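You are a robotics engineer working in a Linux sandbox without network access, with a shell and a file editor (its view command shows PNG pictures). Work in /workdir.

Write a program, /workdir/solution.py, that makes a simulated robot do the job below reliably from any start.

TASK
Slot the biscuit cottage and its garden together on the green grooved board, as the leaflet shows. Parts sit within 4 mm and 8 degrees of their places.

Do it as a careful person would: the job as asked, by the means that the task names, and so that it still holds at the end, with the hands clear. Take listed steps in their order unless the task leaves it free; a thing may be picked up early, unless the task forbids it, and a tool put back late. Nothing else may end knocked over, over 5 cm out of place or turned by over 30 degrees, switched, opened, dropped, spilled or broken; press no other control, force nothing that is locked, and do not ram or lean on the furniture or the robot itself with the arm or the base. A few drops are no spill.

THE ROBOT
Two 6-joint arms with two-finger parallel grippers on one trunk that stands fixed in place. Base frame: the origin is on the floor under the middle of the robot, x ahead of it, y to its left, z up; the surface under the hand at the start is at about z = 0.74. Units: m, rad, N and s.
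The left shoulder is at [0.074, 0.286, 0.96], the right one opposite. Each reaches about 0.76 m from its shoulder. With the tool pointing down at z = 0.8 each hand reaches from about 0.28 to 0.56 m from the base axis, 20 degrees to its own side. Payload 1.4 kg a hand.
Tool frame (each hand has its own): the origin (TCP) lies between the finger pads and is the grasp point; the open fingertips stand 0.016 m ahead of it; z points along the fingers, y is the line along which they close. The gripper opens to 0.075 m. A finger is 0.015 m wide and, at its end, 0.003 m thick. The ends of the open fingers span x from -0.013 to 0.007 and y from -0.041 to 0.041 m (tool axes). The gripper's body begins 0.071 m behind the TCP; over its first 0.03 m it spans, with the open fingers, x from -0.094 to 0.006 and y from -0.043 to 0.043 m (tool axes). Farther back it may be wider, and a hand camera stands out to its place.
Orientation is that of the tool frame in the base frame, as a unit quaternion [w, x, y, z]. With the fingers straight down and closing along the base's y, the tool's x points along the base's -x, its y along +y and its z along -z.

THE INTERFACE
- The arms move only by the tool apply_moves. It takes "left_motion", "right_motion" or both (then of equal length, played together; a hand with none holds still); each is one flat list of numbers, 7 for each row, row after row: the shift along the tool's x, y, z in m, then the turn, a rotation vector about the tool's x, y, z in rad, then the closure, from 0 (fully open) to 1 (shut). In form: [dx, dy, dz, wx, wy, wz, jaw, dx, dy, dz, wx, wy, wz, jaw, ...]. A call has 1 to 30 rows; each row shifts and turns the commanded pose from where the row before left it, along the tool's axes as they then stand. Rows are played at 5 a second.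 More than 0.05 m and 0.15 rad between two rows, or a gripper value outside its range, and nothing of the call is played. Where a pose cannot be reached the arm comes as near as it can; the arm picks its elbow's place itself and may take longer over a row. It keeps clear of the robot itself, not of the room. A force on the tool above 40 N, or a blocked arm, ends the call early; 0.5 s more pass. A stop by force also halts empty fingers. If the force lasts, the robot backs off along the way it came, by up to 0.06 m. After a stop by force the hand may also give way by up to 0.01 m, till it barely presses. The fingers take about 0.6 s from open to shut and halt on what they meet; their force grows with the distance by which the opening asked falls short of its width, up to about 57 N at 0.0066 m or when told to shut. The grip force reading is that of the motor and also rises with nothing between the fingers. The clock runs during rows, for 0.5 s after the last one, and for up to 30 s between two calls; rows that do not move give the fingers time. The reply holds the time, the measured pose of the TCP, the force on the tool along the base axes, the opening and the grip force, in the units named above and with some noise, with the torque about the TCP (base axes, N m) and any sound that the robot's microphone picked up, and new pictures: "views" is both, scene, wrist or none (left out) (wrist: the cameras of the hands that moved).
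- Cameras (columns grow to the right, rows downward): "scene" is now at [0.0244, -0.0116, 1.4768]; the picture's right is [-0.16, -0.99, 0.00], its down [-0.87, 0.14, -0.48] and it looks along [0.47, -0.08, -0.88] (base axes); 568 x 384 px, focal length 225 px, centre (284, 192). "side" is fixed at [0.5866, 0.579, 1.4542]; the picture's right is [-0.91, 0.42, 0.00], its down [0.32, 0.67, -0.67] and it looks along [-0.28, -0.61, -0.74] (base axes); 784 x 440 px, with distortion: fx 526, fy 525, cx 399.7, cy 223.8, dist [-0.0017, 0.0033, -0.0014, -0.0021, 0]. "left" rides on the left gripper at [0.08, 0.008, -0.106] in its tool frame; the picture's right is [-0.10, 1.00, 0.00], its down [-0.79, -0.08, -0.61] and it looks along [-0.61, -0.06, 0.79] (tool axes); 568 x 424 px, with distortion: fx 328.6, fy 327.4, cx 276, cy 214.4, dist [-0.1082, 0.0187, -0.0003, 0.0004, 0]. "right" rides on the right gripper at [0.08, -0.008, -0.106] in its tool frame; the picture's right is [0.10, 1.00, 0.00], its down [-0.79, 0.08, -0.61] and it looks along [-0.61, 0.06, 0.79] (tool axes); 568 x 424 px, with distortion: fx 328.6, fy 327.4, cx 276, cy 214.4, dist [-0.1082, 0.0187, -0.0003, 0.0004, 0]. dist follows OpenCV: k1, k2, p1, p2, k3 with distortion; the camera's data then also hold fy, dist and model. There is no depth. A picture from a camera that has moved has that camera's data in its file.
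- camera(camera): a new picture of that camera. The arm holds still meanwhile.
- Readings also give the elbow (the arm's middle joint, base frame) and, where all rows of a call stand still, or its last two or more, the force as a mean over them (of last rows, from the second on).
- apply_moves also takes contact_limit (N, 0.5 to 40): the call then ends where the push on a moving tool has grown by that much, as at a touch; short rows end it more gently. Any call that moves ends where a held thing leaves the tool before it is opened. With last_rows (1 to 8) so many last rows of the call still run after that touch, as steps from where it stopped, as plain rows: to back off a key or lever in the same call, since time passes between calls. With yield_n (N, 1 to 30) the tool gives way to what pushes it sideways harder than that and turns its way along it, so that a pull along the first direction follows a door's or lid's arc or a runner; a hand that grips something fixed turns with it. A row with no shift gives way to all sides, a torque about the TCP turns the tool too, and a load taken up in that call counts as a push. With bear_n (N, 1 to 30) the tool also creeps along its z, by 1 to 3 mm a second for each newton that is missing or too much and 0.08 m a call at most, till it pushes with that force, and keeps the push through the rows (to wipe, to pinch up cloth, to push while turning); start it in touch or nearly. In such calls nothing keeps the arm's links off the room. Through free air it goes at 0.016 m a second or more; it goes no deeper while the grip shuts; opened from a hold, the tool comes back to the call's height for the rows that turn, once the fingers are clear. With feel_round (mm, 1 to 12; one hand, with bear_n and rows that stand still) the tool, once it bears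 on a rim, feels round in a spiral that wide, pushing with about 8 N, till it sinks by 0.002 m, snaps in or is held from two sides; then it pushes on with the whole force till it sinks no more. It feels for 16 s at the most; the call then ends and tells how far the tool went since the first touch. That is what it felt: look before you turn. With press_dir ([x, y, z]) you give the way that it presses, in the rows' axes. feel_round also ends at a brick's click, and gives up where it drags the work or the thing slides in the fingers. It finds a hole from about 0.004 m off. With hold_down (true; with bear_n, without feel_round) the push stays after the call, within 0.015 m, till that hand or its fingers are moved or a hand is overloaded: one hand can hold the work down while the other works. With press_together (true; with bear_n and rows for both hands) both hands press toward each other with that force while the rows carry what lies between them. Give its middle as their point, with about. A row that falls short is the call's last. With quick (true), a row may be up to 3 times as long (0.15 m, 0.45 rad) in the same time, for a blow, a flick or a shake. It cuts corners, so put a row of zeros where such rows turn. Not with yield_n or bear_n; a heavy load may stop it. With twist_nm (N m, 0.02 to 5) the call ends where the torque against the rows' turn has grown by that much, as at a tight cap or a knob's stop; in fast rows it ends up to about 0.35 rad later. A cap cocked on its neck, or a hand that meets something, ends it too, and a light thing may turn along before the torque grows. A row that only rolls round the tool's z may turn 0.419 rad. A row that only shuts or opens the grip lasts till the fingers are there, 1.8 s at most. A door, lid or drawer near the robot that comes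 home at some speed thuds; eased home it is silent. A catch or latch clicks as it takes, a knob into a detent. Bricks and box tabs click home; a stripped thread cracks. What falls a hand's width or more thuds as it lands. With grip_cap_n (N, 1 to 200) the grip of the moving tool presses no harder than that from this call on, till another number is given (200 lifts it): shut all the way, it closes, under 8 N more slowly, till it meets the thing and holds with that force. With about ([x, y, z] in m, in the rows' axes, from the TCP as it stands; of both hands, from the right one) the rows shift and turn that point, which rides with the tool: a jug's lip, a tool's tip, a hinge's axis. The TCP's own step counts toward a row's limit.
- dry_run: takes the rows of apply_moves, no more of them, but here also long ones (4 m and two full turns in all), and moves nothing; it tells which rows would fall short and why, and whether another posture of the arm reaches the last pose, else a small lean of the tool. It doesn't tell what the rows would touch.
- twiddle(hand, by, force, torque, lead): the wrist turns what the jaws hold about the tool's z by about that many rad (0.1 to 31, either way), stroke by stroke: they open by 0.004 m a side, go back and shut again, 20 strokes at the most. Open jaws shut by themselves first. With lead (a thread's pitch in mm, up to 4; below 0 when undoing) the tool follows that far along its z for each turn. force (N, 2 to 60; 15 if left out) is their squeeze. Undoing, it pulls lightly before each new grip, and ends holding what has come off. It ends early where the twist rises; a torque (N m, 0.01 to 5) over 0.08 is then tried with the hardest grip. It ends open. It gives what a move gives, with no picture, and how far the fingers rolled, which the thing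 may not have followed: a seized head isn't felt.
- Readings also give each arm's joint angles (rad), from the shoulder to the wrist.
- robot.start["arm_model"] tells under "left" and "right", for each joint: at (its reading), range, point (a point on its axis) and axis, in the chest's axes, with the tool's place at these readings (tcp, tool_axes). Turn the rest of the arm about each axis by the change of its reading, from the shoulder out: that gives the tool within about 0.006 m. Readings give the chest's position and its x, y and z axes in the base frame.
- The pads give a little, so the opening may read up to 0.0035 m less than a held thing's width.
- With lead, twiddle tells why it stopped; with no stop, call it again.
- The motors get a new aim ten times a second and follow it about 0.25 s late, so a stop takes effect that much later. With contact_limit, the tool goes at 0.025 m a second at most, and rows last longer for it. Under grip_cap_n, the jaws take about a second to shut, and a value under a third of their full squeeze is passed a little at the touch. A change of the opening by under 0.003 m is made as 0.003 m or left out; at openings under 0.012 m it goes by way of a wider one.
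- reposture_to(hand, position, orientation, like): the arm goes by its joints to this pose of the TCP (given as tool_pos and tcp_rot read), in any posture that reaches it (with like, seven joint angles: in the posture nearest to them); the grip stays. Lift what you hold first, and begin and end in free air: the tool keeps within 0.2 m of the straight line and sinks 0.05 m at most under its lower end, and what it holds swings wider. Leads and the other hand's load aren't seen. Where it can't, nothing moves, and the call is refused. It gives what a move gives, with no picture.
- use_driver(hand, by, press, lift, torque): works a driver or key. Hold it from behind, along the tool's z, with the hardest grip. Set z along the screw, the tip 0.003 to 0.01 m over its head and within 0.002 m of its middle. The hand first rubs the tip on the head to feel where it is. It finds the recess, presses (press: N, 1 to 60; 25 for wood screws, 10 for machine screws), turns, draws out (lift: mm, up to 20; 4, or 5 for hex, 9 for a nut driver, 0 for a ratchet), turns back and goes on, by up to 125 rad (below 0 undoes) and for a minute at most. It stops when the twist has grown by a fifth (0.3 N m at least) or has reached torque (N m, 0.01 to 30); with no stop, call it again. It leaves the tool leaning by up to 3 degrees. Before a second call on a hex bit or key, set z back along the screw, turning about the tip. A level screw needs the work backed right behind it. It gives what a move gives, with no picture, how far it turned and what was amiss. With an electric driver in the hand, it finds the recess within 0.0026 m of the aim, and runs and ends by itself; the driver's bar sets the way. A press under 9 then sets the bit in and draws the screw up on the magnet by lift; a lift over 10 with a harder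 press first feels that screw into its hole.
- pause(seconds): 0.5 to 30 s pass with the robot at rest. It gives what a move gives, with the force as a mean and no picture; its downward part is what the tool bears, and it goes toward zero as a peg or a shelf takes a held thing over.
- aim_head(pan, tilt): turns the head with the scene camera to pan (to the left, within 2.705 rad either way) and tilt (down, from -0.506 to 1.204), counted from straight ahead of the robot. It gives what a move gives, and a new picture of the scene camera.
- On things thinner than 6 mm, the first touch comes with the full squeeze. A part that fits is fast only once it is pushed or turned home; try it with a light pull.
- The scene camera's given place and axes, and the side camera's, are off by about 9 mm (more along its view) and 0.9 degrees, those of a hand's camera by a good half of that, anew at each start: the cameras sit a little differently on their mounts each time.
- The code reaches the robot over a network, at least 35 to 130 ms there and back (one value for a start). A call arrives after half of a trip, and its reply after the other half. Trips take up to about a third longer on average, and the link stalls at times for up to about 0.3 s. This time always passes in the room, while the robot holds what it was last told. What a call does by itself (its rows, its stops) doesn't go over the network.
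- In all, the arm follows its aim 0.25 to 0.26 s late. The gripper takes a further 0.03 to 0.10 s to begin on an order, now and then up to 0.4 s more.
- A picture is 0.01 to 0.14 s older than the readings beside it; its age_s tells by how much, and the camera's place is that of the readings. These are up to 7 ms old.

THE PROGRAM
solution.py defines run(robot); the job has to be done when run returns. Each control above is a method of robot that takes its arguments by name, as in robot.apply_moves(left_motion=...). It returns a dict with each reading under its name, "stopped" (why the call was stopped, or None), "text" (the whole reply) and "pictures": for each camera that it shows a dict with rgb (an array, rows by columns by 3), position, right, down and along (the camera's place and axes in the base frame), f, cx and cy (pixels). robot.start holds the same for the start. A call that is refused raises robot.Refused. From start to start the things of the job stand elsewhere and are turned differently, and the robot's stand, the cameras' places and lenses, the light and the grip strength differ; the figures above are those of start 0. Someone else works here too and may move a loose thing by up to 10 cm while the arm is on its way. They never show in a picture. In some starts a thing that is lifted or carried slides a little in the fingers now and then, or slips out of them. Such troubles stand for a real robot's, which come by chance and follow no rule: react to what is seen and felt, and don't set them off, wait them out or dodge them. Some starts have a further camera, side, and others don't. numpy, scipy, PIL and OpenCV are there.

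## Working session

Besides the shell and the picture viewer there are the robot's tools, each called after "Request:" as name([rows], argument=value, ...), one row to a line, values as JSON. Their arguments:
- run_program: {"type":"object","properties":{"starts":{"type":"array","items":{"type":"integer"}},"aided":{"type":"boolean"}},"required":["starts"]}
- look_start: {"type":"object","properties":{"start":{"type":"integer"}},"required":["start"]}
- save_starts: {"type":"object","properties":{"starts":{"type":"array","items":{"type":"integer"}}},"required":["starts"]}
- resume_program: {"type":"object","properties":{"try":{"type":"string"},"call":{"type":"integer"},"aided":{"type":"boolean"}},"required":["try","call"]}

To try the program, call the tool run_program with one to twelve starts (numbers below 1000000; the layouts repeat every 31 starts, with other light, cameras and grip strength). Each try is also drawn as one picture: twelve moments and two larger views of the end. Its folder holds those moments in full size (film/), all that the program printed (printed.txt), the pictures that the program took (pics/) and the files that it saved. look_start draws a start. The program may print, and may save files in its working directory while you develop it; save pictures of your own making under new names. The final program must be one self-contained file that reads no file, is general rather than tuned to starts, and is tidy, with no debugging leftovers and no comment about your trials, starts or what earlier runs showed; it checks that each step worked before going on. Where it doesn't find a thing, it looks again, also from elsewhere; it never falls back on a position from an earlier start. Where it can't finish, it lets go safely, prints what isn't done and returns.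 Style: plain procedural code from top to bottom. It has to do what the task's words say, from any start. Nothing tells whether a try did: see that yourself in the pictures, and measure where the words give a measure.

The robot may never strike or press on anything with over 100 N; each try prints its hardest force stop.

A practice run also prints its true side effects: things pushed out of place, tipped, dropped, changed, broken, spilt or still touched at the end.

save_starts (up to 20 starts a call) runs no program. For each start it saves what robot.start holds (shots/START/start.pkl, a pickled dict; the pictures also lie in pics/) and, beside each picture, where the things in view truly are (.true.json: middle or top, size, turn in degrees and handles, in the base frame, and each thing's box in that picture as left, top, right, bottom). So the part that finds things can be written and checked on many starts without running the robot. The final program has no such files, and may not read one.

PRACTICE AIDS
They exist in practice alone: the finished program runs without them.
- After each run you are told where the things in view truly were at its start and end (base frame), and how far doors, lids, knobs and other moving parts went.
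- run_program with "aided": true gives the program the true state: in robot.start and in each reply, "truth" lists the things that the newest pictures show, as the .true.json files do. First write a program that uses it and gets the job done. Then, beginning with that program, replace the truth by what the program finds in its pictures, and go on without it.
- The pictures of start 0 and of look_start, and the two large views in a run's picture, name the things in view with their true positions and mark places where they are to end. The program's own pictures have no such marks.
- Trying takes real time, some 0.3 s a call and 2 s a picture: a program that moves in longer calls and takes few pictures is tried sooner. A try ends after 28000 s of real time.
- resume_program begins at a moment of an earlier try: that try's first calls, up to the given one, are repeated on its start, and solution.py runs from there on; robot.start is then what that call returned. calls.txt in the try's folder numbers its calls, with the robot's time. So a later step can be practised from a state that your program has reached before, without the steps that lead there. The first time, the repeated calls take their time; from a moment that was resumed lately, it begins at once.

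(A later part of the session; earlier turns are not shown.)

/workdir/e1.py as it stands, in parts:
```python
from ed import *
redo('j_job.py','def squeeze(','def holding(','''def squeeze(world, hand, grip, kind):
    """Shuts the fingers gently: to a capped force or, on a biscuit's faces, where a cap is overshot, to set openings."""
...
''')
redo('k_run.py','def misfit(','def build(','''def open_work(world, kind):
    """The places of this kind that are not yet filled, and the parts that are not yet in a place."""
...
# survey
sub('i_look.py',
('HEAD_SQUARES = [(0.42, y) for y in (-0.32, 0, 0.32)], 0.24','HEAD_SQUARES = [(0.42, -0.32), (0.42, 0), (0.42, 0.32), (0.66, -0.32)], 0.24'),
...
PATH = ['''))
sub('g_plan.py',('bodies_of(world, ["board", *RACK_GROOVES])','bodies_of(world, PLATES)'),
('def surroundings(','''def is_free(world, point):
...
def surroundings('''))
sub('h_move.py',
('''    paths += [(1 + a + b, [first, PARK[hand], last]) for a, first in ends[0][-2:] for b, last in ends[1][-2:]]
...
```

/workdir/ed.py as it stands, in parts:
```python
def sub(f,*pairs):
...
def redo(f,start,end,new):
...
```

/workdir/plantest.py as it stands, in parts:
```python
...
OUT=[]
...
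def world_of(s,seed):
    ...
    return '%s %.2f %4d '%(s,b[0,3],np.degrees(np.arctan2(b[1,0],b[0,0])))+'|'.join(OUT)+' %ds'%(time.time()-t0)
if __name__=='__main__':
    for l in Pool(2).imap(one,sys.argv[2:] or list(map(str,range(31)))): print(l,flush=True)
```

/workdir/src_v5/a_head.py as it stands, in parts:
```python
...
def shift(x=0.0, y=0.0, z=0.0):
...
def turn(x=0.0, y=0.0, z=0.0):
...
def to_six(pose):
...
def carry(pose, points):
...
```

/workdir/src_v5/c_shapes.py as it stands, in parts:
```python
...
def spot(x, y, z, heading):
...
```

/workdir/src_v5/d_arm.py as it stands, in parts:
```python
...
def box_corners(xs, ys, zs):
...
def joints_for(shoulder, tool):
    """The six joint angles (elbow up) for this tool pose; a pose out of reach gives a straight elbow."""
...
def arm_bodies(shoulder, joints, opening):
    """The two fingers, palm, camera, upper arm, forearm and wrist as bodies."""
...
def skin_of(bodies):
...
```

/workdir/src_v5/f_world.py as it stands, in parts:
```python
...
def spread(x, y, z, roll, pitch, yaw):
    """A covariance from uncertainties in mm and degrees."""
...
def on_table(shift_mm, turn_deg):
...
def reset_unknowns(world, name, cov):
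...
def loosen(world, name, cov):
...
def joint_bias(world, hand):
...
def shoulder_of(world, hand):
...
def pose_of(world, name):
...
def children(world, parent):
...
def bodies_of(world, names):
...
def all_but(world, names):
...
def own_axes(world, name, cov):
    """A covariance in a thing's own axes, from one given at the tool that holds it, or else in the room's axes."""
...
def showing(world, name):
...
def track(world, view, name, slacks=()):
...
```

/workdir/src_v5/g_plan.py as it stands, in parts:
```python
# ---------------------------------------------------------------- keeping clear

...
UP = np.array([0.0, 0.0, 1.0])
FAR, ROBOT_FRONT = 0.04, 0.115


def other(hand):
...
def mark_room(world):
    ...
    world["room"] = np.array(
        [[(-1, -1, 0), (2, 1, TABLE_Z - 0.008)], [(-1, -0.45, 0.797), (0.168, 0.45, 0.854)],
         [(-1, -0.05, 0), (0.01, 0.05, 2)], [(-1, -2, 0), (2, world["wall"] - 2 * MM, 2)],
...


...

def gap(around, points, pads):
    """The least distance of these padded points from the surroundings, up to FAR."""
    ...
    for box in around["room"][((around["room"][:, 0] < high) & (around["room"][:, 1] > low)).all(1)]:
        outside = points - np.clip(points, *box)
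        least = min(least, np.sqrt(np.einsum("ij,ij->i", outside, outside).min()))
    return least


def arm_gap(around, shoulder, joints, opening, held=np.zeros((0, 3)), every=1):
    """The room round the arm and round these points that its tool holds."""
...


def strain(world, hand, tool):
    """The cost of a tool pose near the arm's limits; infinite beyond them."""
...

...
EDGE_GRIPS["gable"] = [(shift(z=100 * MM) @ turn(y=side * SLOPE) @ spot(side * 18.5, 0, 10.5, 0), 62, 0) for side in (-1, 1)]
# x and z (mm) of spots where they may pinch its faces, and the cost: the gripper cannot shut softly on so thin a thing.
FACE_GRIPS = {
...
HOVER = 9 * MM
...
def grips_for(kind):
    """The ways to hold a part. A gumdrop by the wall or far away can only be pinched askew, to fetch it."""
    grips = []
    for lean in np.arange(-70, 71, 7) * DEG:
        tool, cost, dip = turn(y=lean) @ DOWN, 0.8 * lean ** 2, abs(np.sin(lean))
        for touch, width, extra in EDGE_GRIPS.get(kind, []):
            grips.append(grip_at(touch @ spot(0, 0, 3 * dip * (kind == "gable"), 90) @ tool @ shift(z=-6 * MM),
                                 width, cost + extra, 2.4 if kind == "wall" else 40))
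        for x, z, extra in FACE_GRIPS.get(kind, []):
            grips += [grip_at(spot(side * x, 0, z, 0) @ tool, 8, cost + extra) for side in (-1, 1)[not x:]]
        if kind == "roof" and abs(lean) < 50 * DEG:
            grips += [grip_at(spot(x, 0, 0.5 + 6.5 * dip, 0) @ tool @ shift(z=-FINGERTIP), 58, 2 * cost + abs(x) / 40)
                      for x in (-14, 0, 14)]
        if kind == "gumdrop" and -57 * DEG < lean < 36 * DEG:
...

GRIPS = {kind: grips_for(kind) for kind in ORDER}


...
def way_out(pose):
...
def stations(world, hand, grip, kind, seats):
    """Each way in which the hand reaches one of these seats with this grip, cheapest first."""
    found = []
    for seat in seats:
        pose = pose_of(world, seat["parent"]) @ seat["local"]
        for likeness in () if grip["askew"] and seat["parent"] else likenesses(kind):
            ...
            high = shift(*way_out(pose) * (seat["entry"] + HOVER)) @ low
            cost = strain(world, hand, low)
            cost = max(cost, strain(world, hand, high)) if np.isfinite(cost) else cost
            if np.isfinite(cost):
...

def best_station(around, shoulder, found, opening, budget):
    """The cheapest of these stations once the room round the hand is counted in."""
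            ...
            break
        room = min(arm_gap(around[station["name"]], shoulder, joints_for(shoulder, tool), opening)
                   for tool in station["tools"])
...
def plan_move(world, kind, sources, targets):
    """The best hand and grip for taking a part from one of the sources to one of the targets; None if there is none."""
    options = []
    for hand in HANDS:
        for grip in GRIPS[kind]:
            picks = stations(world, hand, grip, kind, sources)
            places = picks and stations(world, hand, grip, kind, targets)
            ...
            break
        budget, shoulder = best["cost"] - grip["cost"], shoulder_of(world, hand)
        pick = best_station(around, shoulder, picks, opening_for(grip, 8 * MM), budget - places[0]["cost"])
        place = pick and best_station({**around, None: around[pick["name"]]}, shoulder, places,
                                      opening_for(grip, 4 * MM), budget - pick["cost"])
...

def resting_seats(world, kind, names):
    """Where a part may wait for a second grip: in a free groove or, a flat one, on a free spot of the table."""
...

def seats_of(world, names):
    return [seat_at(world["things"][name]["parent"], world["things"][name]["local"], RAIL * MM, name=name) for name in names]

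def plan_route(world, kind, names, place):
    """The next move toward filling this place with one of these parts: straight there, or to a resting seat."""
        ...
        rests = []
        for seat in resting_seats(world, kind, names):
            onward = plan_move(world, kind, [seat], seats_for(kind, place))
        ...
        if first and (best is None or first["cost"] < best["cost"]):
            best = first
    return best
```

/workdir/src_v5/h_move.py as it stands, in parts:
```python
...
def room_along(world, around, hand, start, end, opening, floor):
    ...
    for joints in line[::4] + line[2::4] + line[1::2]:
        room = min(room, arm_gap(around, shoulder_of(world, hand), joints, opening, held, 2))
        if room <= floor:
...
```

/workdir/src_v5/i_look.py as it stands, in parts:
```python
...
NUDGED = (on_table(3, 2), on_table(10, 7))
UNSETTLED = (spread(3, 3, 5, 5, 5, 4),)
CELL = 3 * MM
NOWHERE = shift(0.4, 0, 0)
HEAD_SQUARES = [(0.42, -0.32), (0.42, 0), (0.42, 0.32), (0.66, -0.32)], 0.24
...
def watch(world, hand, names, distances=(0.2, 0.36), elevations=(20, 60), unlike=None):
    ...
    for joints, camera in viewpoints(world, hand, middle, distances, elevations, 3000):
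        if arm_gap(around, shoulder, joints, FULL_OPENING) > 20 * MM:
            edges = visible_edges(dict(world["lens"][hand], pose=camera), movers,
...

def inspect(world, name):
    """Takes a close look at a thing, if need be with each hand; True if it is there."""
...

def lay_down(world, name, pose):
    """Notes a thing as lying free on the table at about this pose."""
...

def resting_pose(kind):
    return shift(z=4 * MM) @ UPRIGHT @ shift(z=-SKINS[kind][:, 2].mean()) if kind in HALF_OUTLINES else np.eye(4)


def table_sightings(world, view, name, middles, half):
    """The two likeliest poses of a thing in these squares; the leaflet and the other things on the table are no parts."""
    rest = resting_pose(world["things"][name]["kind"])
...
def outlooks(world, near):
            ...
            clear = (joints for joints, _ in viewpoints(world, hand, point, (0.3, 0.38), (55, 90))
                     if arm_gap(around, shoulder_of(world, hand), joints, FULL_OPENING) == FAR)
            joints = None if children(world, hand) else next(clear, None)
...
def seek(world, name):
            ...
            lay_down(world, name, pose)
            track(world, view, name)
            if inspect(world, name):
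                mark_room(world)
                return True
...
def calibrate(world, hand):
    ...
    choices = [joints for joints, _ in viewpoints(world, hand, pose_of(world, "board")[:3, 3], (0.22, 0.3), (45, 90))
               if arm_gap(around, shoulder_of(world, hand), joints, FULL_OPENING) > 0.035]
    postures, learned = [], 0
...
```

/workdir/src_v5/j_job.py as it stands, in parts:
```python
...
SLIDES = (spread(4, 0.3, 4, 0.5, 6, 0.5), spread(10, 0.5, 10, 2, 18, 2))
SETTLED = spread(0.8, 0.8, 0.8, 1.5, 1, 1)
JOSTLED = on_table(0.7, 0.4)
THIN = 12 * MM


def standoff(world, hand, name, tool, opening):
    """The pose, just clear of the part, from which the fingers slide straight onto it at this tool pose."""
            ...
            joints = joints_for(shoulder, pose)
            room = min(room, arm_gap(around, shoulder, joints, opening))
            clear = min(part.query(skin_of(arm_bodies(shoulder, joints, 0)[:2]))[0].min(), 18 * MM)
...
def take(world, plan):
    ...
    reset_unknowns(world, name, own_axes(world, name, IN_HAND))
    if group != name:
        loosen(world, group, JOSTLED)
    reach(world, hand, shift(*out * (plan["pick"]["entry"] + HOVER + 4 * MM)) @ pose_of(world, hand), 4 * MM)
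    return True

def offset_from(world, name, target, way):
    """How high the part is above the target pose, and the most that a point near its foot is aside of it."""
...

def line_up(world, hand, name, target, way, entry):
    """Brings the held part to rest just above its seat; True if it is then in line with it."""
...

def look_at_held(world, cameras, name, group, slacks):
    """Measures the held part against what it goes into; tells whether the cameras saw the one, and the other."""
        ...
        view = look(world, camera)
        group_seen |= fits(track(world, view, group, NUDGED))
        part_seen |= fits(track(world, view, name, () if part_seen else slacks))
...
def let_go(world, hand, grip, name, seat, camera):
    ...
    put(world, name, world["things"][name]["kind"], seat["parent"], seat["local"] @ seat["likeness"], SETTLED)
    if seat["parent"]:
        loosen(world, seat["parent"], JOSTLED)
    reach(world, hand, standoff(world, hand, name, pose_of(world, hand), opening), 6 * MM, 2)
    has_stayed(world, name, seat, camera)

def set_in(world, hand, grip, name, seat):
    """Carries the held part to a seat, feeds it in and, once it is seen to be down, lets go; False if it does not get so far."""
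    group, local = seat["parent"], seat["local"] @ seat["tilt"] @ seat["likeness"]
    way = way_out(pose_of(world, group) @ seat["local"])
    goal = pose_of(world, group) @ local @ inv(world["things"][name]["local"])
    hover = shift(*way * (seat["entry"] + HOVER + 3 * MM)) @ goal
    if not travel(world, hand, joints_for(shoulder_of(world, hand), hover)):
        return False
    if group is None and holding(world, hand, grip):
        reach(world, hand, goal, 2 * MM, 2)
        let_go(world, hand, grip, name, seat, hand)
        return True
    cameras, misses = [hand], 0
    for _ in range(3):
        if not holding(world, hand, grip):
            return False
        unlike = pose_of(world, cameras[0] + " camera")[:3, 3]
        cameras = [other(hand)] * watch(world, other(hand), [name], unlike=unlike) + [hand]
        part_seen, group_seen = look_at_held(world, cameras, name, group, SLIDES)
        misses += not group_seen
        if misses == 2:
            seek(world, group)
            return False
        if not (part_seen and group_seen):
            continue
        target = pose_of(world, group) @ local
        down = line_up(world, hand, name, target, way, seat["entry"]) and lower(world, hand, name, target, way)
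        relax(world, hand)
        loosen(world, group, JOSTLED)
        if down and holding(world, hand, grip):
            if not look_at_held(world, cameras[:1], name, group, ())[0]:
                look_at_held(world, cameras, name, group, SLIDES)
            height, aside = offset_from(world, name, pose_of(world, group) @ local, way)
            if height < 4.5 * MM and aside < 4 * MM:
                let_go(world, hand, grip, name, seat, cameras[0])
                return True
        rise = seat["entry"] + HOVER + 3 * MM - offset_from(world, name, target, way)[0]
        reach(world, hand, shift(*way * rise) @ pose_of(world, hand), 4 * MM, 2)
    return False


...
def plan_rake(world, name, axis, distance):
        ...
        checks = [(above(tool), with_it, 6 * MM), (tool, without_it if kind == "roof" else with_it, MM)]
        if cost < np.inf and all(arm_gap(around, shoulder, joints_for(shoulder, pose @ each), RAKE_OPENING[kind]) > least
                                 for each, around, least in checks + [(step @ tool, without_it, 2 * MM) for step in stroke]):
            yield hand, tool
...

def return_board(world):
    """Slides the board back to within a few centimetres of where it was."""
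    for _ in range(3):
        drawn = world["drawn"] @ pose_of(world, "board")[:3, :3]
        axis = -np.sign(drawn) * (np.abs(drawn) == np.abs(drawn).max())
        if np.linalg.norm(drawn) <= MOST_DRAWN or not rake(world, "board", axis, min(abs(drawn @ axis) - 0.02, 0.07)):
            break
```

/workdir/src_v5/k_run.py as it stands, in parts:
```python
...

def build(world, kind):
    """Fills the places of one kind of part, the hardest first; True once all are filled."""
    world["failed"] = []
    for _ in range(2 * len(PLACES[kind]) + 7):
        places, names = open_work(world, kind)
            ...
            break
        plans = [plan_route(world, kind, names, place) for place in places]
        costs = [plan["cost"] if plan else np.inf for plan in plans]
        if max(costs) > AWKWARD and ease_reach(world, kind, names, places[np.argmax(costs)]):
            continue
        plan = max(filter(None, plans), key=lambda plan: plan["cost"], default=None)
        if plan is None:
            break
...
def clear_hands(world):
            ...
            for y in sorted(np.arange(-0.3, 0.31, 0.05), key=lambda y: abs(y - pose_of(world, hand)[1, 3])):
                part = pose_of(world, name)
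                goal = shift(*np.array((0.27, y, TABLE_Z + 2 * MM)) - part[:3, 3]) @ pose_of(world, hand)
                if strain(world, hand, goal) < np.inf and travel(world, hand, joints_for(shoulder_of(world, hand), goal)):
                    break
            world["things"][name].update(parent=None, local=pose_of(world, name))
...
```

```bash
cd /workdir; cat > e2.py <<'E'
from ed import *
sub('g_plan.py',
('FAR, ROBOT_FRONT = 0.04, 0.115\n','FAR, ROBOT_FRONT = 0.04, 0.115\nROBOT_PLATE = np.array([(-1, -0.45, 0.797), (0.168, 0.45, 0.854)])\n'),
('TABLE_Z - 0.008)], [(-1, -0.45, 0.797), (0.168, 0.45, 0.854)],','TABLE_Z - 0.008)], ROBOT_PLATE,'),
('def gap(around, points, pads):','''def box_gap(points, box):
    outside = points - np.clip(points, *box)
    return np.sqrt(np.einsum("ij,ij->i", outside, outside).min())


def gap(around, points, pads):'''),
('''        outside = points - np.clip(points, *box)
        least = min(least, np.sqrt(np.einsum("ij,ij->i", outside, outside).min()))
''','''        least = min(least, box_gap(points, box))
'''),
('def best_station(around, shoulder, found,','def best_station(world, around, hand, found,'),
('''        room = min(arm_gap(around[station["name"]], shoulder, joints_for(shoulder, tool), opening)''',
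 '''        room = min(arm_gap(world, around[station["name"]], hand, joints_for(shoulder_of(world, hand), tool), opening)'''),
('''        budget, shoulder = best["cost"] - grip["cost"], shoulder_of(world, hand)
        pick = best_station(around, shoulder, picks,''','''        budget = best["cost"] - grip["cost"]
        pick = best_station(world, around, hand, picks,'''),
('best_station({**around, None: around[pick["name"]]}, shoulder, places,','best_station(world, {**around, None: around[pick["name"]]}, hand, places,'),
('''    """The ways to hold a part. A gumdrop by the wall or far away can only be pinched askew, to fetch it."""''',
 '''    """The ways to hold a part.

    A biscuit that has fallen flat only leaves room for the fingertips' corners, and a gumdrop by the wall
    or far away can only be pinched askew, to fetch it."""'''),
('''            grips.append(grip_at(touch @ spot(0, 0, 3 * dip * (kind == "gable"), 90) @ tool @ shift(z=-6 * MM),
                                 width, cost + extra, 2.4 if kind == "wall" else 40))
''','''            spare, side = 2.4 if kind == "wall" else 40, np.sign(lean)
            grips.append(grip_at(touch @ spot(0, 0, 3 * dip * (kind == "gable"), 90) @ tool @ shift(z=-6 * MM),
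                                 width, cost + extra, spare))
            if dip > 0.5:
                grips.append(grip_at(touch @ spot(0, -2 * side, 0, 90) @ tool @ shift(x=-6.5 * MM * side, z=-FINGERTIP),
                                     width, cost + extra + 1.5, spare))
'''),
('''            grips += [grip_at(spot(x, 0, 0.5 + 6.5 * dip, 0) @ tool @ shift(z=-FINGERTIP), 58, 2 * cost + abs(x) / 40)
                      for x in (-14, 0, 14)]''','''            grips += [grip_at(spot(x, 0, 0.5 + z + 6.5 * dip, 0) @ tool @ shift(z=-FINGERTIP), 58, 2 * cost + abs(x) / 40 + z)
                      for x, z in ((-14, 0), (0, 0), (14, 0), (0, 2))]'''),
('''    found = []
    for seat in seats:
        pose = pose_of''','''    found, tips = [], np.array(box_corners((-6 * MM, 6 * MM), (-grip["width"] / 2, grip["width"] / 2), [FINGERTIP]))
    for seat in seats:
        pose = pose_of'''),
('''            cost = strain(world, hand, low)
''','''            cost = strain(world, hand, low) if carry(low, tips)[:, 2].min() > TABLE_Z - MM else np.inf
'''),
('for seat in resting_seats(world, kind, names):','for seat in vacant(world, kind, groove_seats(kind) or table_seats(kind)):'),
)
redo('g_plan.py','def arm_gap(','def strain(','''def arm_gap(world, around, hand, joints, opening, held=np.zeros((0, 3)), every=1):
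    """The room round the arm and round these points that its tool holds.

    The robot keeps off its own plate by its readings, so there the arm also counts as it reads."""
    arm = arm_bodies(shoulder_of(world, hand), joints, opening)
    skin = skin_of(arm)
    room = gap(around, np.r_[skin[::every], carry(arm[2]["pose"], held)], np.r_[ARM_PADS[::every], np.zeros(len(held))])
    if box_gap(skin[::9], ROBOT_PLATE) < 2 * FAR:
        read = skin_of(arm_bodies(SHOULDER[hand], joints - joint_bias(world, hand), opening))
        room = min(room, box_gap(read, ROBOT_PLATE) - 4 * MM)
    return min(room, skin[:HAND_POINTS, 0].min() - ROBOT_FRONT)


''')
redo('g_plan.py','def resting_seats(','def seats_of(','''def groove_seats(kind):
    """The grooves in which a standing biscuit could wait for a second grip."""
    return [seat_at(parent, spot(x, y, top, heading), RAIL * MM)
            for parent, top, grooves in [("board", LAWN_TOP, BOARD_GROOVES),
                                         *((rack, RACK_TOP, RACK_GROOVES[rack]) for rack in RACK_GROOVES)]
            for owner, x, y, heading in grooves if GROOVE_LENGTH[owner] > GROOVE_LENGTH.get(kind, np.inf) - 4]


def table_seats(kind, cost=0.0):
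    return [seat_at(None, shift(x, y, TABLE_Z) @ turn(z=heading * DEG), 0.0, cost)
            for x in (0.26, 0.32, 0.38) for y in np.arange(-0.24, 0.25, 0.04)
            for heading in ((0,) if kind == "gumdrop" else (0, 45, 90, 135))]


def vacant(world, kind, seats):
    """Those of these seats where the part would touch nothing else."""
    things = surroundings(world, [name for hand in HANDS for name in children(world, hand)])["things"]
    above_rails = SKINS[kind][SKINS[kind][:, 2] > (RAIL + 8) * MM]
    return [seat for seat in seats if things.query(carry(pose_of(world, seat["parent"]) @ seat["local"],
                                                         above_rails if seat["parent"] else SKINS[kind]))[0].min() > 7 * MM]


''')
sub('h_move.py',('arm_gap(around, shoulder_of(world, hand), joints, opening, held, 2)','arm_gap(world, around, hand, joints, opening, held, 2)'))
sub('i_look.py',('arm_gap(around, shoulder, joints, FULL_OPENING) > 20','arm_gap(world, around, hand, joints, FULL_OPENING) > 20'),
('arm_gap(around, shoulder_of(world, hand), joints, FULL_OPENING) == FAR','arm_gap(world, around, hand, joints, FULL_OPENING) == FAR'),
('arm_gap(around, shoulder_of(world, hand), joints, FULL_OPENING) > 0.035','arm_gap(world, around, hand, joints, FULL_OPENING) > 0.035'),
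('UNSETTLED = (spread(3, 3, 5, 5, 5, 4),)\n','UNSETTLED = (spread(3, 3, 5, 5, 5, 4),)\nPROPPED = spread(6, 6, 6, 12, 12, 5)\n'),
('''            track(world, view, name)
            if inspect(world, name):
                mark_room''','''            looks = 2 if name not in PLATES and prop_up(world, name) else 1
            track(world, view, name)
            if inspect(world, name, looks):
                mark_room'''),
('def table_sightings(','''def prop_up(world, name):
    """Lays a part on top of whatever it overlaps, as it would come to rest; False if it lies clear of everything."""
    skin, others = skin_of(bodies_of(world, [name])), skin_of(bodies_of(world, all_but(world, [name])))
    others = others[np.abs(others[:, 2] - TABLE_Z) < 0.02]
    apart, middle = cKDTree(skin[:, :2]).query(others[:, :2])[0], np.r_[skin[:, :2].mean(0), TABLE_Z]
    if apart.min(initial=1) > 8 * MM:
        return False
    planes = ConvexHull(np.r_[others[apart < 2 * MM] - middle, (skin - middle) * (1, 1, 0), [-UP]]).equations
    planes = planes[planes[:, 2] > 0.1]
    heights = -planes[:, 3] / planes[:, 2]
    resting = shift(*middle + UP * heights.min()) @ turn(*np.cross(UP, planes[heights.argmin(), :3])) @ shift(*-middle)
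    world["things"][name]["local"] = resting @ pose_of(world, name)
    reset_unknowns(world, name, own_axes(world, name, PROPPED))
    return True


def table_sightings('''))
redo('i_look.py','def inspect(','def lay_down(','''def inspect(world, name, looks=1):
    """Takes close looks at a thing from different sides, if need be with each hand; True if so many of them find it."""
    unlike = None
    for hand in nearest_first(pose_of(world, name)[:3, 3]) * looks:
        if looks and watch(world, hand, showing(world, name), (0.2, 0.28), (35, 80), unlike):
            looks -= fits(confirm(world, look(world, hand), name))
            unlike = pose_of(world, hand + " camera")[:3, 3]
    return looks == 0


''')
sub('j_job.py',('arm_gap(around, shoulder, joints, opening))','arm_gap(world, around, hand, joints, opening))'),
('arm_gap(around, shoulder, joints_for(shoulder, pose @ each), RAKE_OPENING[kind]) > least\n','arm_gap(world, around, hand, joints_for(shoulder, pose @ each), RAKE_OPENING[kind]) > least\n'),
('SETTLED = spread(','PRESSED = spread(0.7, 0.2, 0.7, 0.4, 4, 0.4)\nSETTLED = spread('))
redo('j_job.py','def line_up(','def look_at_held(','''def line_up(world, hand, name, seat, way):
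    """Brings the held part to rest just above its seat, checking each step with the hand's camera; True if it is then in line."""
    for _ in range(8):
        height, aside = offset_from(world, name, target_of(world, seat), way)
        if aside < 0.9 * MM and height < seat["entry"] + 8 * MM:
            return True
        hover = shift(*way * np.clip(height - MM, seat["entry"] + 4 * MM, seat["entry"] + 7 * MM))
        if not glide(world, hand, hover @ target_of(world, seat) @ inv(world["things"][name]["local"])):
            return False
        track(world, look(world, hand), seat["parent"])
    return offset_from(world, name, target_of(world, seat), way)[1] < 2.5 * MM


def lower(world, hand, name, target, way):
    """Feeds the held part in step by step; True once it is down.

    Where slots or holes catch, it is raised and centred, or swayed under a light push. On a groove's rim
    that would only tip it in the fingers."""
    goal = target @ inv(world["things"][name]["local"])
    height, centrings, sways = offset_from(world, name, target, way)[0], 0, 0
    while height > 1.2 * MM:
        step = min(5.5 * MM, height + 2 * MM)
        if not glide(world, hand, shift(*way * (height - step)) @ goal, 4 * MM):
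            return False
        before, (height, aside) = height, offset_from(world, name, target, way)
        push = -way @ pose_of(world, hand)[:3, :3] @ lead_of(world, hand)[:3]
        if before - height < 0.4 * step and push > 6 * MM * slackness(world, hand):
            if height < 3 * MM:
                break
            if world["things"][name]["kind"] not in ENTRY or sways == 2:
                return False
            if aside > 1.7 * MM and centrings <= sways:
                centrings += 1
                relax(world, hand)
                reach(world, hand, shift(*way * (height + 3 * MM)) @ goal, MM, 3)
            elif aside < 5 * MM:
                sways += 1
                sway(world, hand, target[:3, 0] * (3.5 + sways) * MM, np.cross(way, target[:3, 0]) * 4 * MM)
            else:
                return False
            height = offset_from(world, name, target, way)[0]
    return True


''')
sub('j_job.py',('def offset_from(','''def target_of(world, seat):
    """The pose in which a part is let go in this seat."""
    return pose_of(world, seat["parent"]) @ seat["local"] @ seat["tilt"] @ seat["likeness"]


def offset_from('''))
redo('j_job.py','def set_in(','# ------------','''def set_in(world, hand, grip, name, seat):
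    """Carries the held part to a seat, feeds it in and, once it is seen to be down, lets go; False if it does not get so far."""
    group, way = seat["parent"], way_out(pose_of(world, seat["parent"]) @ seat["local"])
    goal = target_of(world, seat) @ grip["tool"]
    hover = shift(*way * (seat["entry"] + HOVER + 3 * MM)) @ goal
    if not travel(world, hand, joints_for(shoulder_of(world, hand), hover)):
        return False
    if group is None and holding(world, hand, grip):
        reach(world, hand, goal, 2 * MM, 2)
        let_go(world, hand, grip, name, seat, hand)
        return True
    cameras, misses = [hand], 0
    for _ in range(4):
        if not holding(world, hand, grip):
            return False
        unlike = pose_of(world, cameras[0] + " camera")[:3, 3]
        cameras = [other(hand)] * watch(world, other(hand), [name], unlike=unlike) + [hand]
        part_seen, group_seen = look_at_held(world, cameras, name, group, SLIDES)
        misses += not group_seen
        if misses == 2:
            seek(world, group)
            return False
        if np.linalg.norm(to_six(world["things"][name]["local"] @ grip["tool"]) * (1, 1, 1, 0.06, 0.06, 0.06)) > 12 * MM:
            return False
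        if not (part_seen and group_seen and line_up(world, hand, name, seat, way)):
            continue
        down = lower(world, hand, name, target_of(world, seat), way)
        relax(world, hand)
        loosen(world, group, JOSTLED)
        loosen(world, name, own_axes(world, name, PRESSED))
        if holding(world, hand, grip) and (down or offset_from(world, name, target_of(world, seat), way)[0] < 6 * MM):
            if not look_at_held(world, cameras[:1], name, group, ())[0]:
                look_at_held(world, cameras, name, group, SLIDES)
            height, aside = offset_from(world, name, target_of(world, seat), way)
            if height < 4.5 * MM and aside < 4 * MM:
                let_go(world, hand, grip, name, seat, cameras[0])
                return True
        rise = seat["entry"] + HOVER + 3 * MM - offset_from(world, name, target_of(world, seat), way)[0]
        reach(world, hand, shift(*way * rise) @ pose_of(world, hand), 4 * MM, 2)
    return False


def deliver(world, plan):
    """Sets the held part in one of its seats or, failing that, anywhere it can wait; True if it got to its seat.

    A part that slips from the fingers is looked for in the seat under it, else all over the table."""
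    hand, name, seat = plan["hand"], plan["pick"]["name"], plan["place"]
    kind = world["things"][name]["kind"]
    for attempt in range(7):
        if not holding(world, hand, plan["grip"]):
            break
        grip = dict(plan["grip"], tool=inv(world["things"][name]["local"]))
        seats = plan["targets"] if attempt < 4 else vacant(world, kind, groove_seats(kind) + table_seats(kind, 3))
        station = best_station(world, {None: surroundings(world, [name])}, hand,
                               stations(world, hand, grip, kind, seats), opening_for(grip, 4 * MM), np.inf)
        seat = station or seat
        if station and set_in(world, hand, grip, name, station):
            return attempt < 4
    if not holding(world, hand, plan["grip"]):
        under = [each for each in (seat, plan["pick"]) if each["parent"] and np.linalg.norm(
            (target_of(world, each) - pose_of(world, name))[:3, 3] * (1, 1, 0.2)) < 0.02]
        if under:
            let_go(world, hand, plan["grip"], name, under[0], other(hand))
        else:
            set_opening(world, hand, opening_for(plan["grip"], 4 * MM))
            relax(world, hand)
            seek(world, name)
    return False


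''')
redo('j_job.py','def return_board(',None,'''def return_board(world):
    """Slides the board back to within a few centimetres of where it was, as long as that makes headway."""
    away = np.inf
    while MOST_DRAWN < np.linalg.norm(world["drawn"]) < away - 5 * MM:
        drawn, away = world["drawn"] @ pose_of(world, "board")[:3, :3], np.linalg.norm(world["drawn"])
        axis = -np.sign(drawn) * (np.abs(drawn) == np.abs(drawn).max())
        rake(world, "board", axis, min(abs(drawn @ axis) - 0.02, 0.07))
''')
sub('k_run.py',('''                if strain(world, hand, goal) < np.inf and travel(world, hand, joints_for(shoulder_of(world, hand), goal)):
''','''                joints = joints_for(shoulder_of(world, hand), goal)
                room = arm_gap(world, surroundings(world, [name]), hand, joints, FULL_OPENING)
                if room > 2 * MM and strain(world, hand, goal) < np.inf and travel(world, hand, joints):
'''),('''                part = pose_of(world, name)
                goal = shift(*np.array((0.27, y, TABLE_Z + 2 * MM)) - part[:3, 3]) @ pose_of(world, hand)
''','''                skin = skin_of(bodies_of(world, [name]))
                goal = shift(*(0.3, y) - skin[:, :2].mean(0), TABLE_Z + 2 * MM - skin[:, 2].min()) @ pose_of(world, hand)
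'''))
E
python e2.py && python - <<'E'
import sys;sys.path.insert(0,'/workdir')
from core import *
for k in ('fence','wall','gable'):
    G=[g for g in GRIPS[k] if g['cost']>1.5 and g['width']>.012]
    print(k,len(GRIPS[k]))
    for g in G[:3]+G[-2:]:
        t=carry(g['tool'],np.array([(-7,0,15),(6,0,15)])*MM)*1e3;print('  ',g['cost'].round(2),t.round(1).tolist())
E
grep -n "resting_seats" -r src *.py v/*.py | head
```

```text
fence 129
   2.69 [[0.0, 2.2, 25.5], [-0.0, -2.3, 13.3]]
   2.99 [[0.0, 2.2, 31.5], [-0.0, -2.3, 19.3]]
   2.47 [[0.0, 2.2, 25.4], [-0.0, -3.7, 13.9]]
   2.69 [[0.0, 2.6, 12.3], [0.0, -1.8, 24.5]]
   2.99 [[0.0, 2.6, 18.3], [0.0, -1.8, 30.5]]
wall 122
   1.69 [[0.0, 10.9, 60.5], [0.0, 6.4, 48.3]]
   3.19 [[0.0, 2.2, 57.5], [-0.0, -2.3, 45.3]]
   2.97 [[0.0, 2.2, 57.4], [-0.0, -3.7, 45.9]]
   1.69 [[-0.0, -6.1, 47.3], [-0.0, -10.5, 59.6]]
   3.19 [[0.0, 2.6, 44.3], [0.0, -1.8, 56.5]]
gable 147
   2.69 [[-21.5, 2.2, 98.7], [-14.6, -2.3, 88.6]]
   2.69 [[21.5, 2.2, 98.7], [14.6, -2.3, 88.6]]
   2.47 [[-21.5, 2.2, 98.7], [-15.0, -3.7, 89.1]]
   2.69 [[-14.1, 2.6, 87.8], [-20.9, -1.8, 97.9]]
   2.69 [[14.1, 2.6, 87.8], [20.9, -1.8, 97.9]]
e2.py:47:('for seat in resting_seats(world, kind, names):','for seat in vacant(world, kind, groove_seats(kind) or table_seats(kind)):'),
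e2.py:63:redo('g_plan.py','def resting_seats(','def seats_of(','''def groove_seats(kind):
```

```bash
cd /workdir; cat > v/lie.py <<'E'
import sys;sys.path.insert(0,'/workdir')
import plantest as P
from devw import *
import core,time
from multiprocessing import Pool
def one(i):
    rng=np.random.default_rng(i);s=int(rng.integers(31));kind=[k for k in ORDER if k!='gumdrop'][i%9]
    sys.argv[1:]=['0'];w=P.world_of(str(s),i);t0=time.time()
    for k in ORDER[:ORDER.index(kind)]:
        for n,pl in zip(open_work(w,k)[1],PLACES[k]): put(w,n,k,'board',pl,GROOVE_PLAY)
    n=open_work(w,kind)[1][0];a=pose_of(w,n)[:3,3];b=(pose_of(w,'board')@PLACES[kind][0])[:3,3]
    for _ in range(100):
        p=a+(b-a)*rng.uniform(.1,1)+rng.normal(0,.03,3);lay_down(w,n,shift(*p[:2],TABLE_Z)@turn(z=rng.uniform(0,6.28))@resting_pose(kind));pr=prop_up(w,n)
        if surroundings(w,[n])['things'].query(skin_of(bodies_of(w,[n])))[0].min()>0 and cKDTree(skin_of(bodies_of(w,[n]))[:,:2]).query((lambda o:o[o[:,2]>.765][:,:2])(skin_of(bodies_of(w,all_but(w,[n])))))[0].min()>.002: break
    T=pose_of(w,n);P.OUT.clear();ok=build(w,kind);N=(T@SHAPES[kind][0]['frame'])[2,2];up=T[:2,2] if kind!='roof' else T[:2,0]
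    return '%d L%d %s at %s head %d tilt %d %s %s %ds'%(i,s,kind,(T[:3,3]*1e3).round(),np.degrees(np.arctan2(up[1],up[0])),np.degrees(np.arccos(min(abs(N),1))),'OK' if ok else '******','|'.join(P.OUT),time.time()-t0)
if __name__=='__main__':
    for l in Pool(2).imap(one,range(int(sys.argv[1]),int(sys.argv[2]))): print(l,flush=True)
E
OMP_NUM_THREADS=1 timeout 570 python v/lie.py 0 36
```

```text
0 L26 cleft tree at [ 464. -178.  752.] head -157 tilt 13 ******  7s
1 L14 wall at [498. -34. 758.] head 62 tilt 0 ******  10s
2 L25 pointed tree at [ 409. -185.  750.] head -132 tilt 5 ******  5s
3 L25 gable at [547.  20. 750.] head 65 tilt 7 OK gaLe-49 5.1> 4s
4 L22 roof at [436. 132. 744.] head 135 tilt 4 OK RAKE ro l 50mm@13 z15 4s
5 L20 toadstool at [390. -40. 749.] head 47 tilt 0 ******  17s
6 L13 frog at [ 404. -246.  744.] head 28 tilt 0 ******  4s
7 L29 gate at [415. -39. 758.] head -135 tilt 0 OK RAKE bo r 40mm@1 z0 23s
8 L22 fence at [ 390. -139.  758.] head -122 tilt 0 ******  31s
9 L13 cleft tree at [ 518. -218.  755.] head 84 tilt 11 ******  15s
10 L24 wall at [369. 193. 751.] head -41 tilt 8 ******  4s
11 L4 pointed tree at [ 633. -142.  748.] head -115 tilt 11 OK RAKE bo l 40mm@89 z0 5s
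12 L18 gable at [574. 204. 761.] head 60 tilt 0 ******  2s
13 L27 roof at [332.  91. 744.] head -7 tilt 4 OK  0s
14 L4 toadstool at [ 523. -219.  755.] head 92 tilt 13 ******  8s
15 L28 frog at [ 263. -207.  753.] head -36 tilt 13 ******  16s
16 L16 gate at [ 403. -147.  758.] head 48 tilt 0 ******  14s
17 L22 fence at [ 306. -208.  761.] head 47 tilt 15 ******  14s
18 L27 cleft tree at [ 531. -180.  758.] head 112 tilt 0 OK RAKE bo r 40mm@-177 z0 25s
19 L18 wall at [486.  58. 751.] head 168 tilt 9 OK RAKE bo l 40mm@4 z15|waRe-49 2.7 20s
20 L27 pointed tree at [ 552. -120.  757.] head -65 tilt 17 ******  5s
21 L9 gable at [472. 181. 761.] head 48 tilt 0 ******  3s
22 L23 roof at [336. 101. 743.] head -4 tilt 3 OK  0s
23 L1 toadstool at [ 388. -192.  744.] head 49 tilt 0 OK toRe-63t4 5.1 10s
24 L11 frog at [ 480. -235.  747.] head 115 tilt 13 OK RAKE bo l 40mm@84 z30 6s
25 L15 gate at [280.  11. 763.] head -173 tilt 23 ****** RAKE bo r 40mm@2 z0 56s
26 L26 fence at [ 467. -121.  744.] head 107 tilt 9 ****** RAKE bo r 40mm@107 z15|feLf-49 2.8 82s
27 L0 cleft tree at [335. -23. 758.] head 142 tilt 0 OK RAKE bo l 40mm@3 z0 25s
28 L20 wall at [454.  23. 758.] head 28 tilt 0 ******  9s
29 L28 pointed tree at [ 430. -226.  749.] head -82 tilt 2 OK RAKE bo r 40mm@86 z15 8s
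30 L3 gable at [418. 163. 754.] head 0 tilt 10 ******  0s
31 L17 roof at [499. 203. 749.] head 14 tilt 8 OK  0s
32 L27 toadstool at [ 392. -202.  744.] head -100 tilt 0 OK toRe+56t7 5.4 11s
33 L27 frog at [ 487. -207.  749.] head 38 tilt 14 ******  9s
34 L1 gate at [530. -70. 755.] head -166 tilt 23 OK  0s
35 L3 fence at [ 256. -106.  754.] head -30 tilt 12 ****** feRf-14 2.3 21s
```

```bash
cd /workdir; cat > v/lie2.py <<'E'
import sys;sys.path.insert(0,'/workdir')
import plantest as P
from devw import *
import core,time
from multiprocessing import Pool
def setup(i):
    rng=np.random.default_rng(i);s=int(rng.integers(31));kind=[k for k in ORDER if k!='gumdrop'][i%9]
    w=P.world_of(str(s),i)
    for k in ORDER[:ORDER.index(kind)]:
        for n,pl in zip(open_work(w,k)[1],PLACES[k]): put(w,n,k,'board',pl,GROOVE_PLAY)
    n=open_work(w,kind)[1][0];a=pose_of(w,n)[:3,3];b=(pose_of(w,'board')@PLACES[kind][0])[:3,3]
    for _ in range(100):
        p=a+(b-a)*rng.uniform(.1,1)+rng.normal(0,.03,3);lay_down(w,n,shift(*p[:2],TABLE_Z)@turn(z=rng.uniform(0,6.28))@resting_pose(kind));pr=prop_up(w,n)
        if cKDTree(skin_of(bodies_of(w,[n]))[:,:2]).query((lambda o:o[o[:,2]>.765][:,:2])(skin_of(bodies_of(w,all_but(w,[n])))))[0].min()>.002: break
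    return w,kind,n
def one(i):
    w,kind,n=setup(i)
    if kind=='roof': return ''
    src=seats_of(w,[n]);ar={n:surroundings(w,[n])};out=[]
    for h in HANDS:
        for g in GRIPS[kind]:
            st=stations(w,h,g,kind,src);b=st and best_station(w,ar,h,st,opening_for(g,8*MM),np.inf)
            T=g['tool']
            if b: out.append('%s%d'%(h[0],abs(round(np.degrees(np.arccos(-T[2,2]))))))
    pm=plan_move(w,kind,src,vacant(w,kind,groove_seats(kind)));pt=plan_move(w,kind,src,vacant(w,kind,table_seats(kind)))
    return '%d %s %s groove %s table %s'%(i,kind,' '.join(sorted(set(out))),pm and round(pm['cost'],1),pt and round(pt['cost'],1))
if __name__=='__main__':
    for l in Pool(2).imap(one,range(int(sys.argv[1]),int(sys.argv[2]))): l and print(l,flush=True)
E
OMP_NUM_THREADS=1 timeout 570 python v/lie2.py 0 36
```

```text
0 cleft tree r63 r70 groove None table None
1 wall  groove None table None
2 pointed tree r42 r49 r56 r63 r70 groove None table 1.9
3 gable  groove None table None
5 toadstool  groove None table None
6 frog  groove None table None
7 gate l42 l49 l56 l63 l70 r35 r42 r49 r56 r63 r70 groove 3.1 table 1.3
8 fence r42 r49 r56 r63 r70 groove None table 4.0
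9 cleft tree  groove None table None
10 wall  groove None table None
11 pointed tree r35 r42 r49 groove None table 2.0
12 gable  groove None table None
14 toadstool r63 r70 groove None table None
15 frog  groove None table None
16 gate  groove None table None
17 fence l49 l56 l63 l70 groove None table 3.9
18 cleft tree l42 l49 l56 r42 r49 r56 r63 r70 groove 3.2 table 3.1
19 wall l35 l42 l49 l56 l63 l70 r35 r42 r49 r56 r63 groove 4.0 table 3.2
20 pointed tree  groove None table None
21 gable  groove None table None
23 toadstool r63 r70 groove None table None
24 frog l35 l42 r35 r42 r49 r56 r63 r70 groove 2.7 table 2.6
25 gate  groove None table None
26 fence  groove None table None
27 cleft tree r35 r56 r63 r70 groove 3.7 table 2.7
28 wall  groove None table None
29 pointed tree r49 r56 r63 r70 groove None table None
30 gable  groove None table None
32 toadstool r56 r63 r70 groove None table None
33 frog  groove None table None
34 gate r42 r49 r56 r63 r70 groove 2.0 table 2.0
35 fence  groove None table None
```

```bash
cd /workdir; cat > e2.py <<'E'
from ed import *
sub('g_plan.py',
('''    """The ways to hold a part.

    A biscuit that has fallen flat only leaves room for the fingertips' corners, and a gumdrop by the wall
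    or far away can only be pinched askew, to fetch it."""''','''    """The ways to hold a part. A gumdrop by the wall or far away can only be pinched askew, to fetch it."""'''),
('''            spare, side = 2.4 if kind == "wall" else 40, np.sign(lean)
''',''),
('''                                 width, cost + extra, spare))
            if dip > 0.5:
                grips.append(grip_at(touch @ spot(0, -2 * side, 0, 90) @ tool @ shift(x=-6.5 * MM * side, z=-FINGERTIP),
                                     width, cost + extra + 1.5, spare))
''','''                                 width, cost + extra, FINGER_ROOM.get(kind, 40)))
'''),
('# x and z (mm) of spots where','FINGER_ROOM = {"wall": 2.4}\n# x and z (mm) of spots where'),
('GRIPS = {kind: grips_for(kind) for kind in ORDER}\n','''def corner_grips(kind):
    """The ways to hold a biscuit that has fallen flat: its edges leave room only for the fingertips' corners."""
    return [grip_at(touch @ spot(0, -2 * side, 0, 90) @ turn(y=side * lean) @ DOWN
                    @ shift(x=-6.5 * MM * side * min(4 * np.cos(lean), 1), z=-FINGERTIP),
                    width, 1 + extra, FINGER_ROOM.get(kind, 40))
            for touch, width, extra in EDGE_GRIPS.get(kind, []) for side in (-1, 1)
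            for lean in np.r_[34:77:7, 90, 104] * DEG]


GRIPS = {kind: grips_for(kind) for kind in ORDER}
'''),
('''    options = []
    for hand in HANDS:
        for grip in GRIPS[kind]:
''','''    options, fallen = [], any(seat["local"][2, 2] < 0.7 for seat in sources)
    for hand in HANDS:
        for grip in GRIPS[kind] + corner_grips(kind) * fallen:
'''),
('''    above_rails = SKINS[kind][SKINS[kind][:, 2] > (RAIL + 8) * MM]
''','''    above_rails = SKINS[kind][SKINS[kind][:, 2] > (RAIL + 8) * MM]
'''),
('def table_seats(kind, cost=0.0):','def table_seats(kind, cost=0.0, headings=(0, 45, 90, 135), rest=np.eye(4)):'),
('turn(z=heading * DEG), 0.0, cost)','turn(z=heading * DEG) @ rest, 0.0, cost)'),
('for heading in ((0,) if kind == "gumdrop" else (0, 45, 90, 135))]','for heading in headings[:1 if kind == "gumdrop" else None]]'),
('def plan_route(','''def plan_righting(world, kind, sources):
    """A move that stands a fallen biscuit up anywhere or else first lays it, top toward the robot, where that can be done."""
    upright = vacant(world, kind, groove_seats(kind) + table_seats(kind, 1))
    flat = vacant(world, kind, table_seats(kind, 0, (-135, -90, -45), resting_pose(kind)))
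    plan = plan_move(world, kind, sources, upright)
    for _ in range(0 if plan else 8):
        plan = plan_move(world, kind, sources, flat)
        if plan is None:
            break
        laid = pose_of(world, None) @ plan["place"]["local"]
        if plan_move(world, kind, [seat_at(None, laid, 0.0)], upright):
            return dict(plan, targets=[seat_at(None, laid, 0.0)])
        flat, plan = [seat for seat in flat if np.abs(seat["local"] - laid).max() > 0.05], None
    return plan


def plan_route('''),
('''            best = first
    return best''','''            best = first
    return plan_righting(world, kind, sources) if best is None and sources[0]["local"][2, 2] < 0.7 else best'''),
('def groove_seats(','''def resting_pose(kind):
    """How a thing lies on the table, about its middle."""
    return shift(z=4 * MM) @ UPRIGHT @ shift(z=-SKINS[kind][:, 2].mean()) if kind in HALF_OUTLINES else np.eye(4)


def groove_seats('''),
('laid = pose_of(world, None) @ plan','laid = plan'),
)
redo('i_look.py','def resting_pose(','def prop_up(','')
sub('k_run.py',('''        plans = [plan_route(world, kind, names, place) for place in places]
''','''        fallen = [name for name in names if has_fallen(world, name)]
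        plans = [plan_route(world, kind, fallen[:1] or names, place) for place in places]
'''),
('''        if max(costs) > AWKWARD and ease_reach(world, kind, names, places[np.argmax(costs)]):
            continue
        plan = max(filter(None, plans), key=lambda plan: plan["cost"], default=None)
''','''        if max(costs) > AWKWARD and not fallen and ease_reach(world, kind, names, places[np.argmax(costs)]):
            continue
        plan = (min if fallen else max)(filter(None, plans), key=lambda plan: plan["cost"], default=None)
'''),
('def build(','''def has_fallen(world, name):
    """Whether a loose part lies on its side or on top of something."""
    pose = pose_of(world, name)
    return world["things"][name]["parent"] is None and (pose[2, 2] < np.cos(3 * DEG) or pose[2, 3] > TABLE_Z + 3 * MM)


def build('''),
('"""Fills the places of one kind of part, the hardest first; True once all are filled."""','"""Fills the places of one kind of part, the hardest first, but a fallen part before all; True once all are filled."""'),
('range(2 * len(PLACES[kind]) + 7)','range(2 * len(PLACES[kind]) + 10)'))
sub('j_job.py',
('''    if group is None and holding(world, hand, grip):
        reach(world, hand, goal, 2 * MM, 2)
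        let_go(world, hand, grip, name, seat, hand)
        return True
''',''),
('''    goal = target_of(world, seat) @ grip["tool"]
    hover = shift(*way * (seat["entry"] + HOVER + 3 * MM)) @ goal
''','''    hover = shift(*way * (seat["entry"] + HOVER + 3 * MM)) @ target_of(world, seat) @ grip["tool"]
'''),
('        group_seen |= fits(track(','        group_seen |= group is None or fits(track('),
('''        track(world, look(world, hand), seat["parent"])
''','''        if seat["parent"]:
            track(world, look(world, hand), seat["parent"])
'''),
('''        loosen(world, group, JOSTLED)
        loosen(world, name,''','''        jostle(world, group)
        loosen(world, name,'''),
('''    if seat["parent"]:
        loosen(world, seat["parent"], JOSTLED)
''','''    jostle(world, seat["parent"])
'''),
('''    if group != name:
        loosen(world, group, JOSTLED)
''','''    jostle(world, plan["pick"]["parent"])
'''),
('JOSTLED = on_table(0.7, 0.4)\n',''),
('def standoff(','''def jostle(world, plate):
    """Allows for a loose plate having shifted a little under a part."""
    if plate:
        loosen(world, plate, on_table(0.7, 0.4))


def standoff('''))
E
python e2.py; sed -i 's/^    for l in Pool(2)/    for l in Pool(2)/' v/lie.py; OMP_NUM_THREADS=1 timeout 570 python v/lie.py 0 36
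```

```text
0 L26 cleft tree at [ 464. -178.  752.] head -157 tilt 13 OK clRe+76 1.1>|clRe+76 1.3> 13s
1 L14 wall at [498. -34. 758.] head 62 tilt 0 ******  4s
2 L25 pointed tree at [ 409. -185.  750.] head -132 tilt 5 OK poRe+48 2.0> 3s
3 L25 gable at [547.  20. 750.] head 65 tilt 7 ******  5s
4 L22 roof at [436. 132. 744.] head 135 tilt 4 OK RAKE ro l 50mm@13 z15 5s
5 L20 toadstool at [390. -40. 749.] head 47 tilt 0 ******  8s
6 L13 frog at [ 404. -246.  744.] head 28 tilt 0 ******  2s
7 L29 gate at [415. -39. 758.] head -135 tilt 0 OK  0s
8 L22 fence at [ 390. -139.  758.] head -122 tilt 0 OK feRe+41 3.2> 76s
9 L13 cleft tree at [ 518. -218.  755.] head 84 tilt 11 OK clRe+90 1.6>|clLe+41 2.9> 16s
10 L24 wall at [369. 193. 751.] head -41 tilt 8 ******  5s
11 L4 pointed tree at [ 633. -142.  748.] head -115 tilt 11 OK poRe+42 2.6 0s
12 L18 gable at [574. 204. 761.] head 60 tilt 0 ******  3s
13 L27 roof at [332.  91. 744.] head -7 tilt 4 OK  0s
14 L4 toadstool at [ 523. -219.  755.] head 92 tilt 13 OK toRe+76 1.7>|toRe-62t4 2.0 8s
15 L28 frog at [ 263. -207.  753.] head -36 tilt 13 OK frRe-104 1.6>|frLe+41 3.4> 20s
16 L16 gate at [ 403. -147.  758.] head 48 tilt 0 OK gaRe-104 1.1> 5s
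17 L22 fence at [ 306. -208.  761.] head 47 tilt 15 OK feLe+76 1.0>|feLe+41 3.0> 126s
18 L27 cleft tree at [ 531. -180.  758.] head 112 tilt 0 OK  2s
19 L18 wall at [486.  58. 751.] head 168 tilt 9 OK waRe-48 3.1 3s
20 L27 pointed tree at [ 552. -120.  757.] head -65 tilt 17 ******  2s
21 L9 gable at [472. 181. 761.] head 48 tilt 0 OK  0s
22 L23 roof at [336. 101. 743.] head -4 tilt 3 OK  0s
23 L1 toadstool at [ 388. -192.  744.] head 49 tilt 0 OK toRe-69t7 4.0 7s
24 L11 frog at [ 480. -235.  747.] head 115 tilt 13 OK  0s
25 L15 gate at [280.  11. 763.] head -173 tilt 23 ******  21s
26 L26 fence at [ 467. -121.  744.] head 107 tilt 9 OK feRe+90 2.4>|feRe-62 3.6>|feLf-49 2.6 118s
27 L0 cleft tree at [335. -23. 758.] head 142 tilt 0 OK clRe-62 2.9> 10s
28 L20 wall at [454.  23. 758.] head 28 tilt 0 ******  15s
29 L28 pointed tree at [ 430. -226.  749.] head -82 tilt 2 ******  4s
30 L3 gable at [418. 163. 754.] head 0 tilt 10 ******  2s
31 L17 roof at [499. 203. 749.] head 14 tilt 8 OK  0s
32 L27 toadstool at [ 392. -202.  744.] head -100 tilt 0 OK toRe-90 1.0> 9s
33 L27 frog at [ 487. -207.  749.] head 38 tilt 14 OK frRe-104 1.3>|frRe+62t7 3.7 9s
34 L1 gate at [530. -70. 755.] head -166 tilt 23 OK  0s
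35 L3 fence at [ 256. -106.  754.] head -30 tilt 12 ******  55s
```

```bash
cd /workdir; cat > v/lie3.py <<'E'
import sys;sys.path.insert(0,'/workdir');sys.path.insert(0,'/workdir/v')
from lie2 import *
def one(i):
    w,kind,n=setup(i)
    src=seats_of(w,[n]);ar={n:surroundings(w,[n])};out=[];reach=0;most=(-9,)
    for h in HANDS:
        for g in corner_grips(kind):
            st=stations(w,h,g,kind,src);b=st and best_station(w,ar,h,st,opening_for(g,8*MM),np.inf);reach+=bool(st)
            for s in st:
                A=arm_bodies(shoulder_of(w,h),joints_for(shoulder_of(w,h),s['tools'][0]),opening_for(g,8*MM));sk=skin_of(A);d=ar[n]['things'].query(sk)[0]-ARM_PADS;j=d.argmin()
                most=max(most,(round(d[j]*1e3,1),(carry(inv(A[2]['pose']),sk[j])*1e3).round().tolist(),round(sk[j,2]*1e3)))
            T=g['tool']
            if b: out.append('%s%d'%(h[0],abs(round(np.degrees(np.arccos(-T[2,2]))))))
    flat=vacant(w,kind,table_seats(kind,0,(-135,-90,-45),resting_pose(kind)));pm=plan_move(w,kind,src,flat)
    return '%d %s reach %d picks %s flat %d %s %s'%(i,kind,reach,' '.join(sorted(set(out))),len(flat),pm and round(pm['cost'],1),most)
if __name__=='__main__':
    for l in Pool(2).imap(one,[1,10,28,3,12,30,20,29,5,6,25,35]): l and print(l,flush=True)
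E
OMP_NUM_THREADS=1 timeout 570 python v/lie3.py
```

```text
1 wall reach 0 picks  flat 18 None (-9,)
10 wall reach 5 picks l104 l76 l90 flat 0 None (np.float64(6.5), [-8.0, 36.0, 14.0], 758)
28 wall reach 2 picks l104 flat 16 2.9 (np.float64(3.9), [-7.0, 33.0, 15.0], 756)
3 gable reach 13 picks  flat 1 None (np.float64(-2.7), [6.0, -65.0, -72.0], 847)
12 gable reach 0 picks  flat 53 None (-9,)
30 gable reach 3 picks  flat 0 None (np.float64(16.2), [6.0, 66.0, -53.0], 824)
20 pointed tree reach 0 picks  flat 11 None (-9,)
29 pointed tree reach 34 picks r104 r48 r55 r62 r69 r76 r90 flat 2 None (np.float64(10.3), [6.0, -37.0, 15.0], 749)
5 toadstool reach 19 picks  flat 61 None (np.float64(-2.9), [6.0, 43.0, -49.0], 812)
6 frog reach 4 picks  flat 67 None (np.float64(0.5), [-7.0, 32.0, 15.0], 745)
25 gate reach 67 picks  flat 21 None (np.float64(8.8), [6.0, 33.0, 15.0], 749)
35 fence reach 25 picks  flat 22 None (np.float64(4.1), [6.0, -38.0, 15.0], 757)
```

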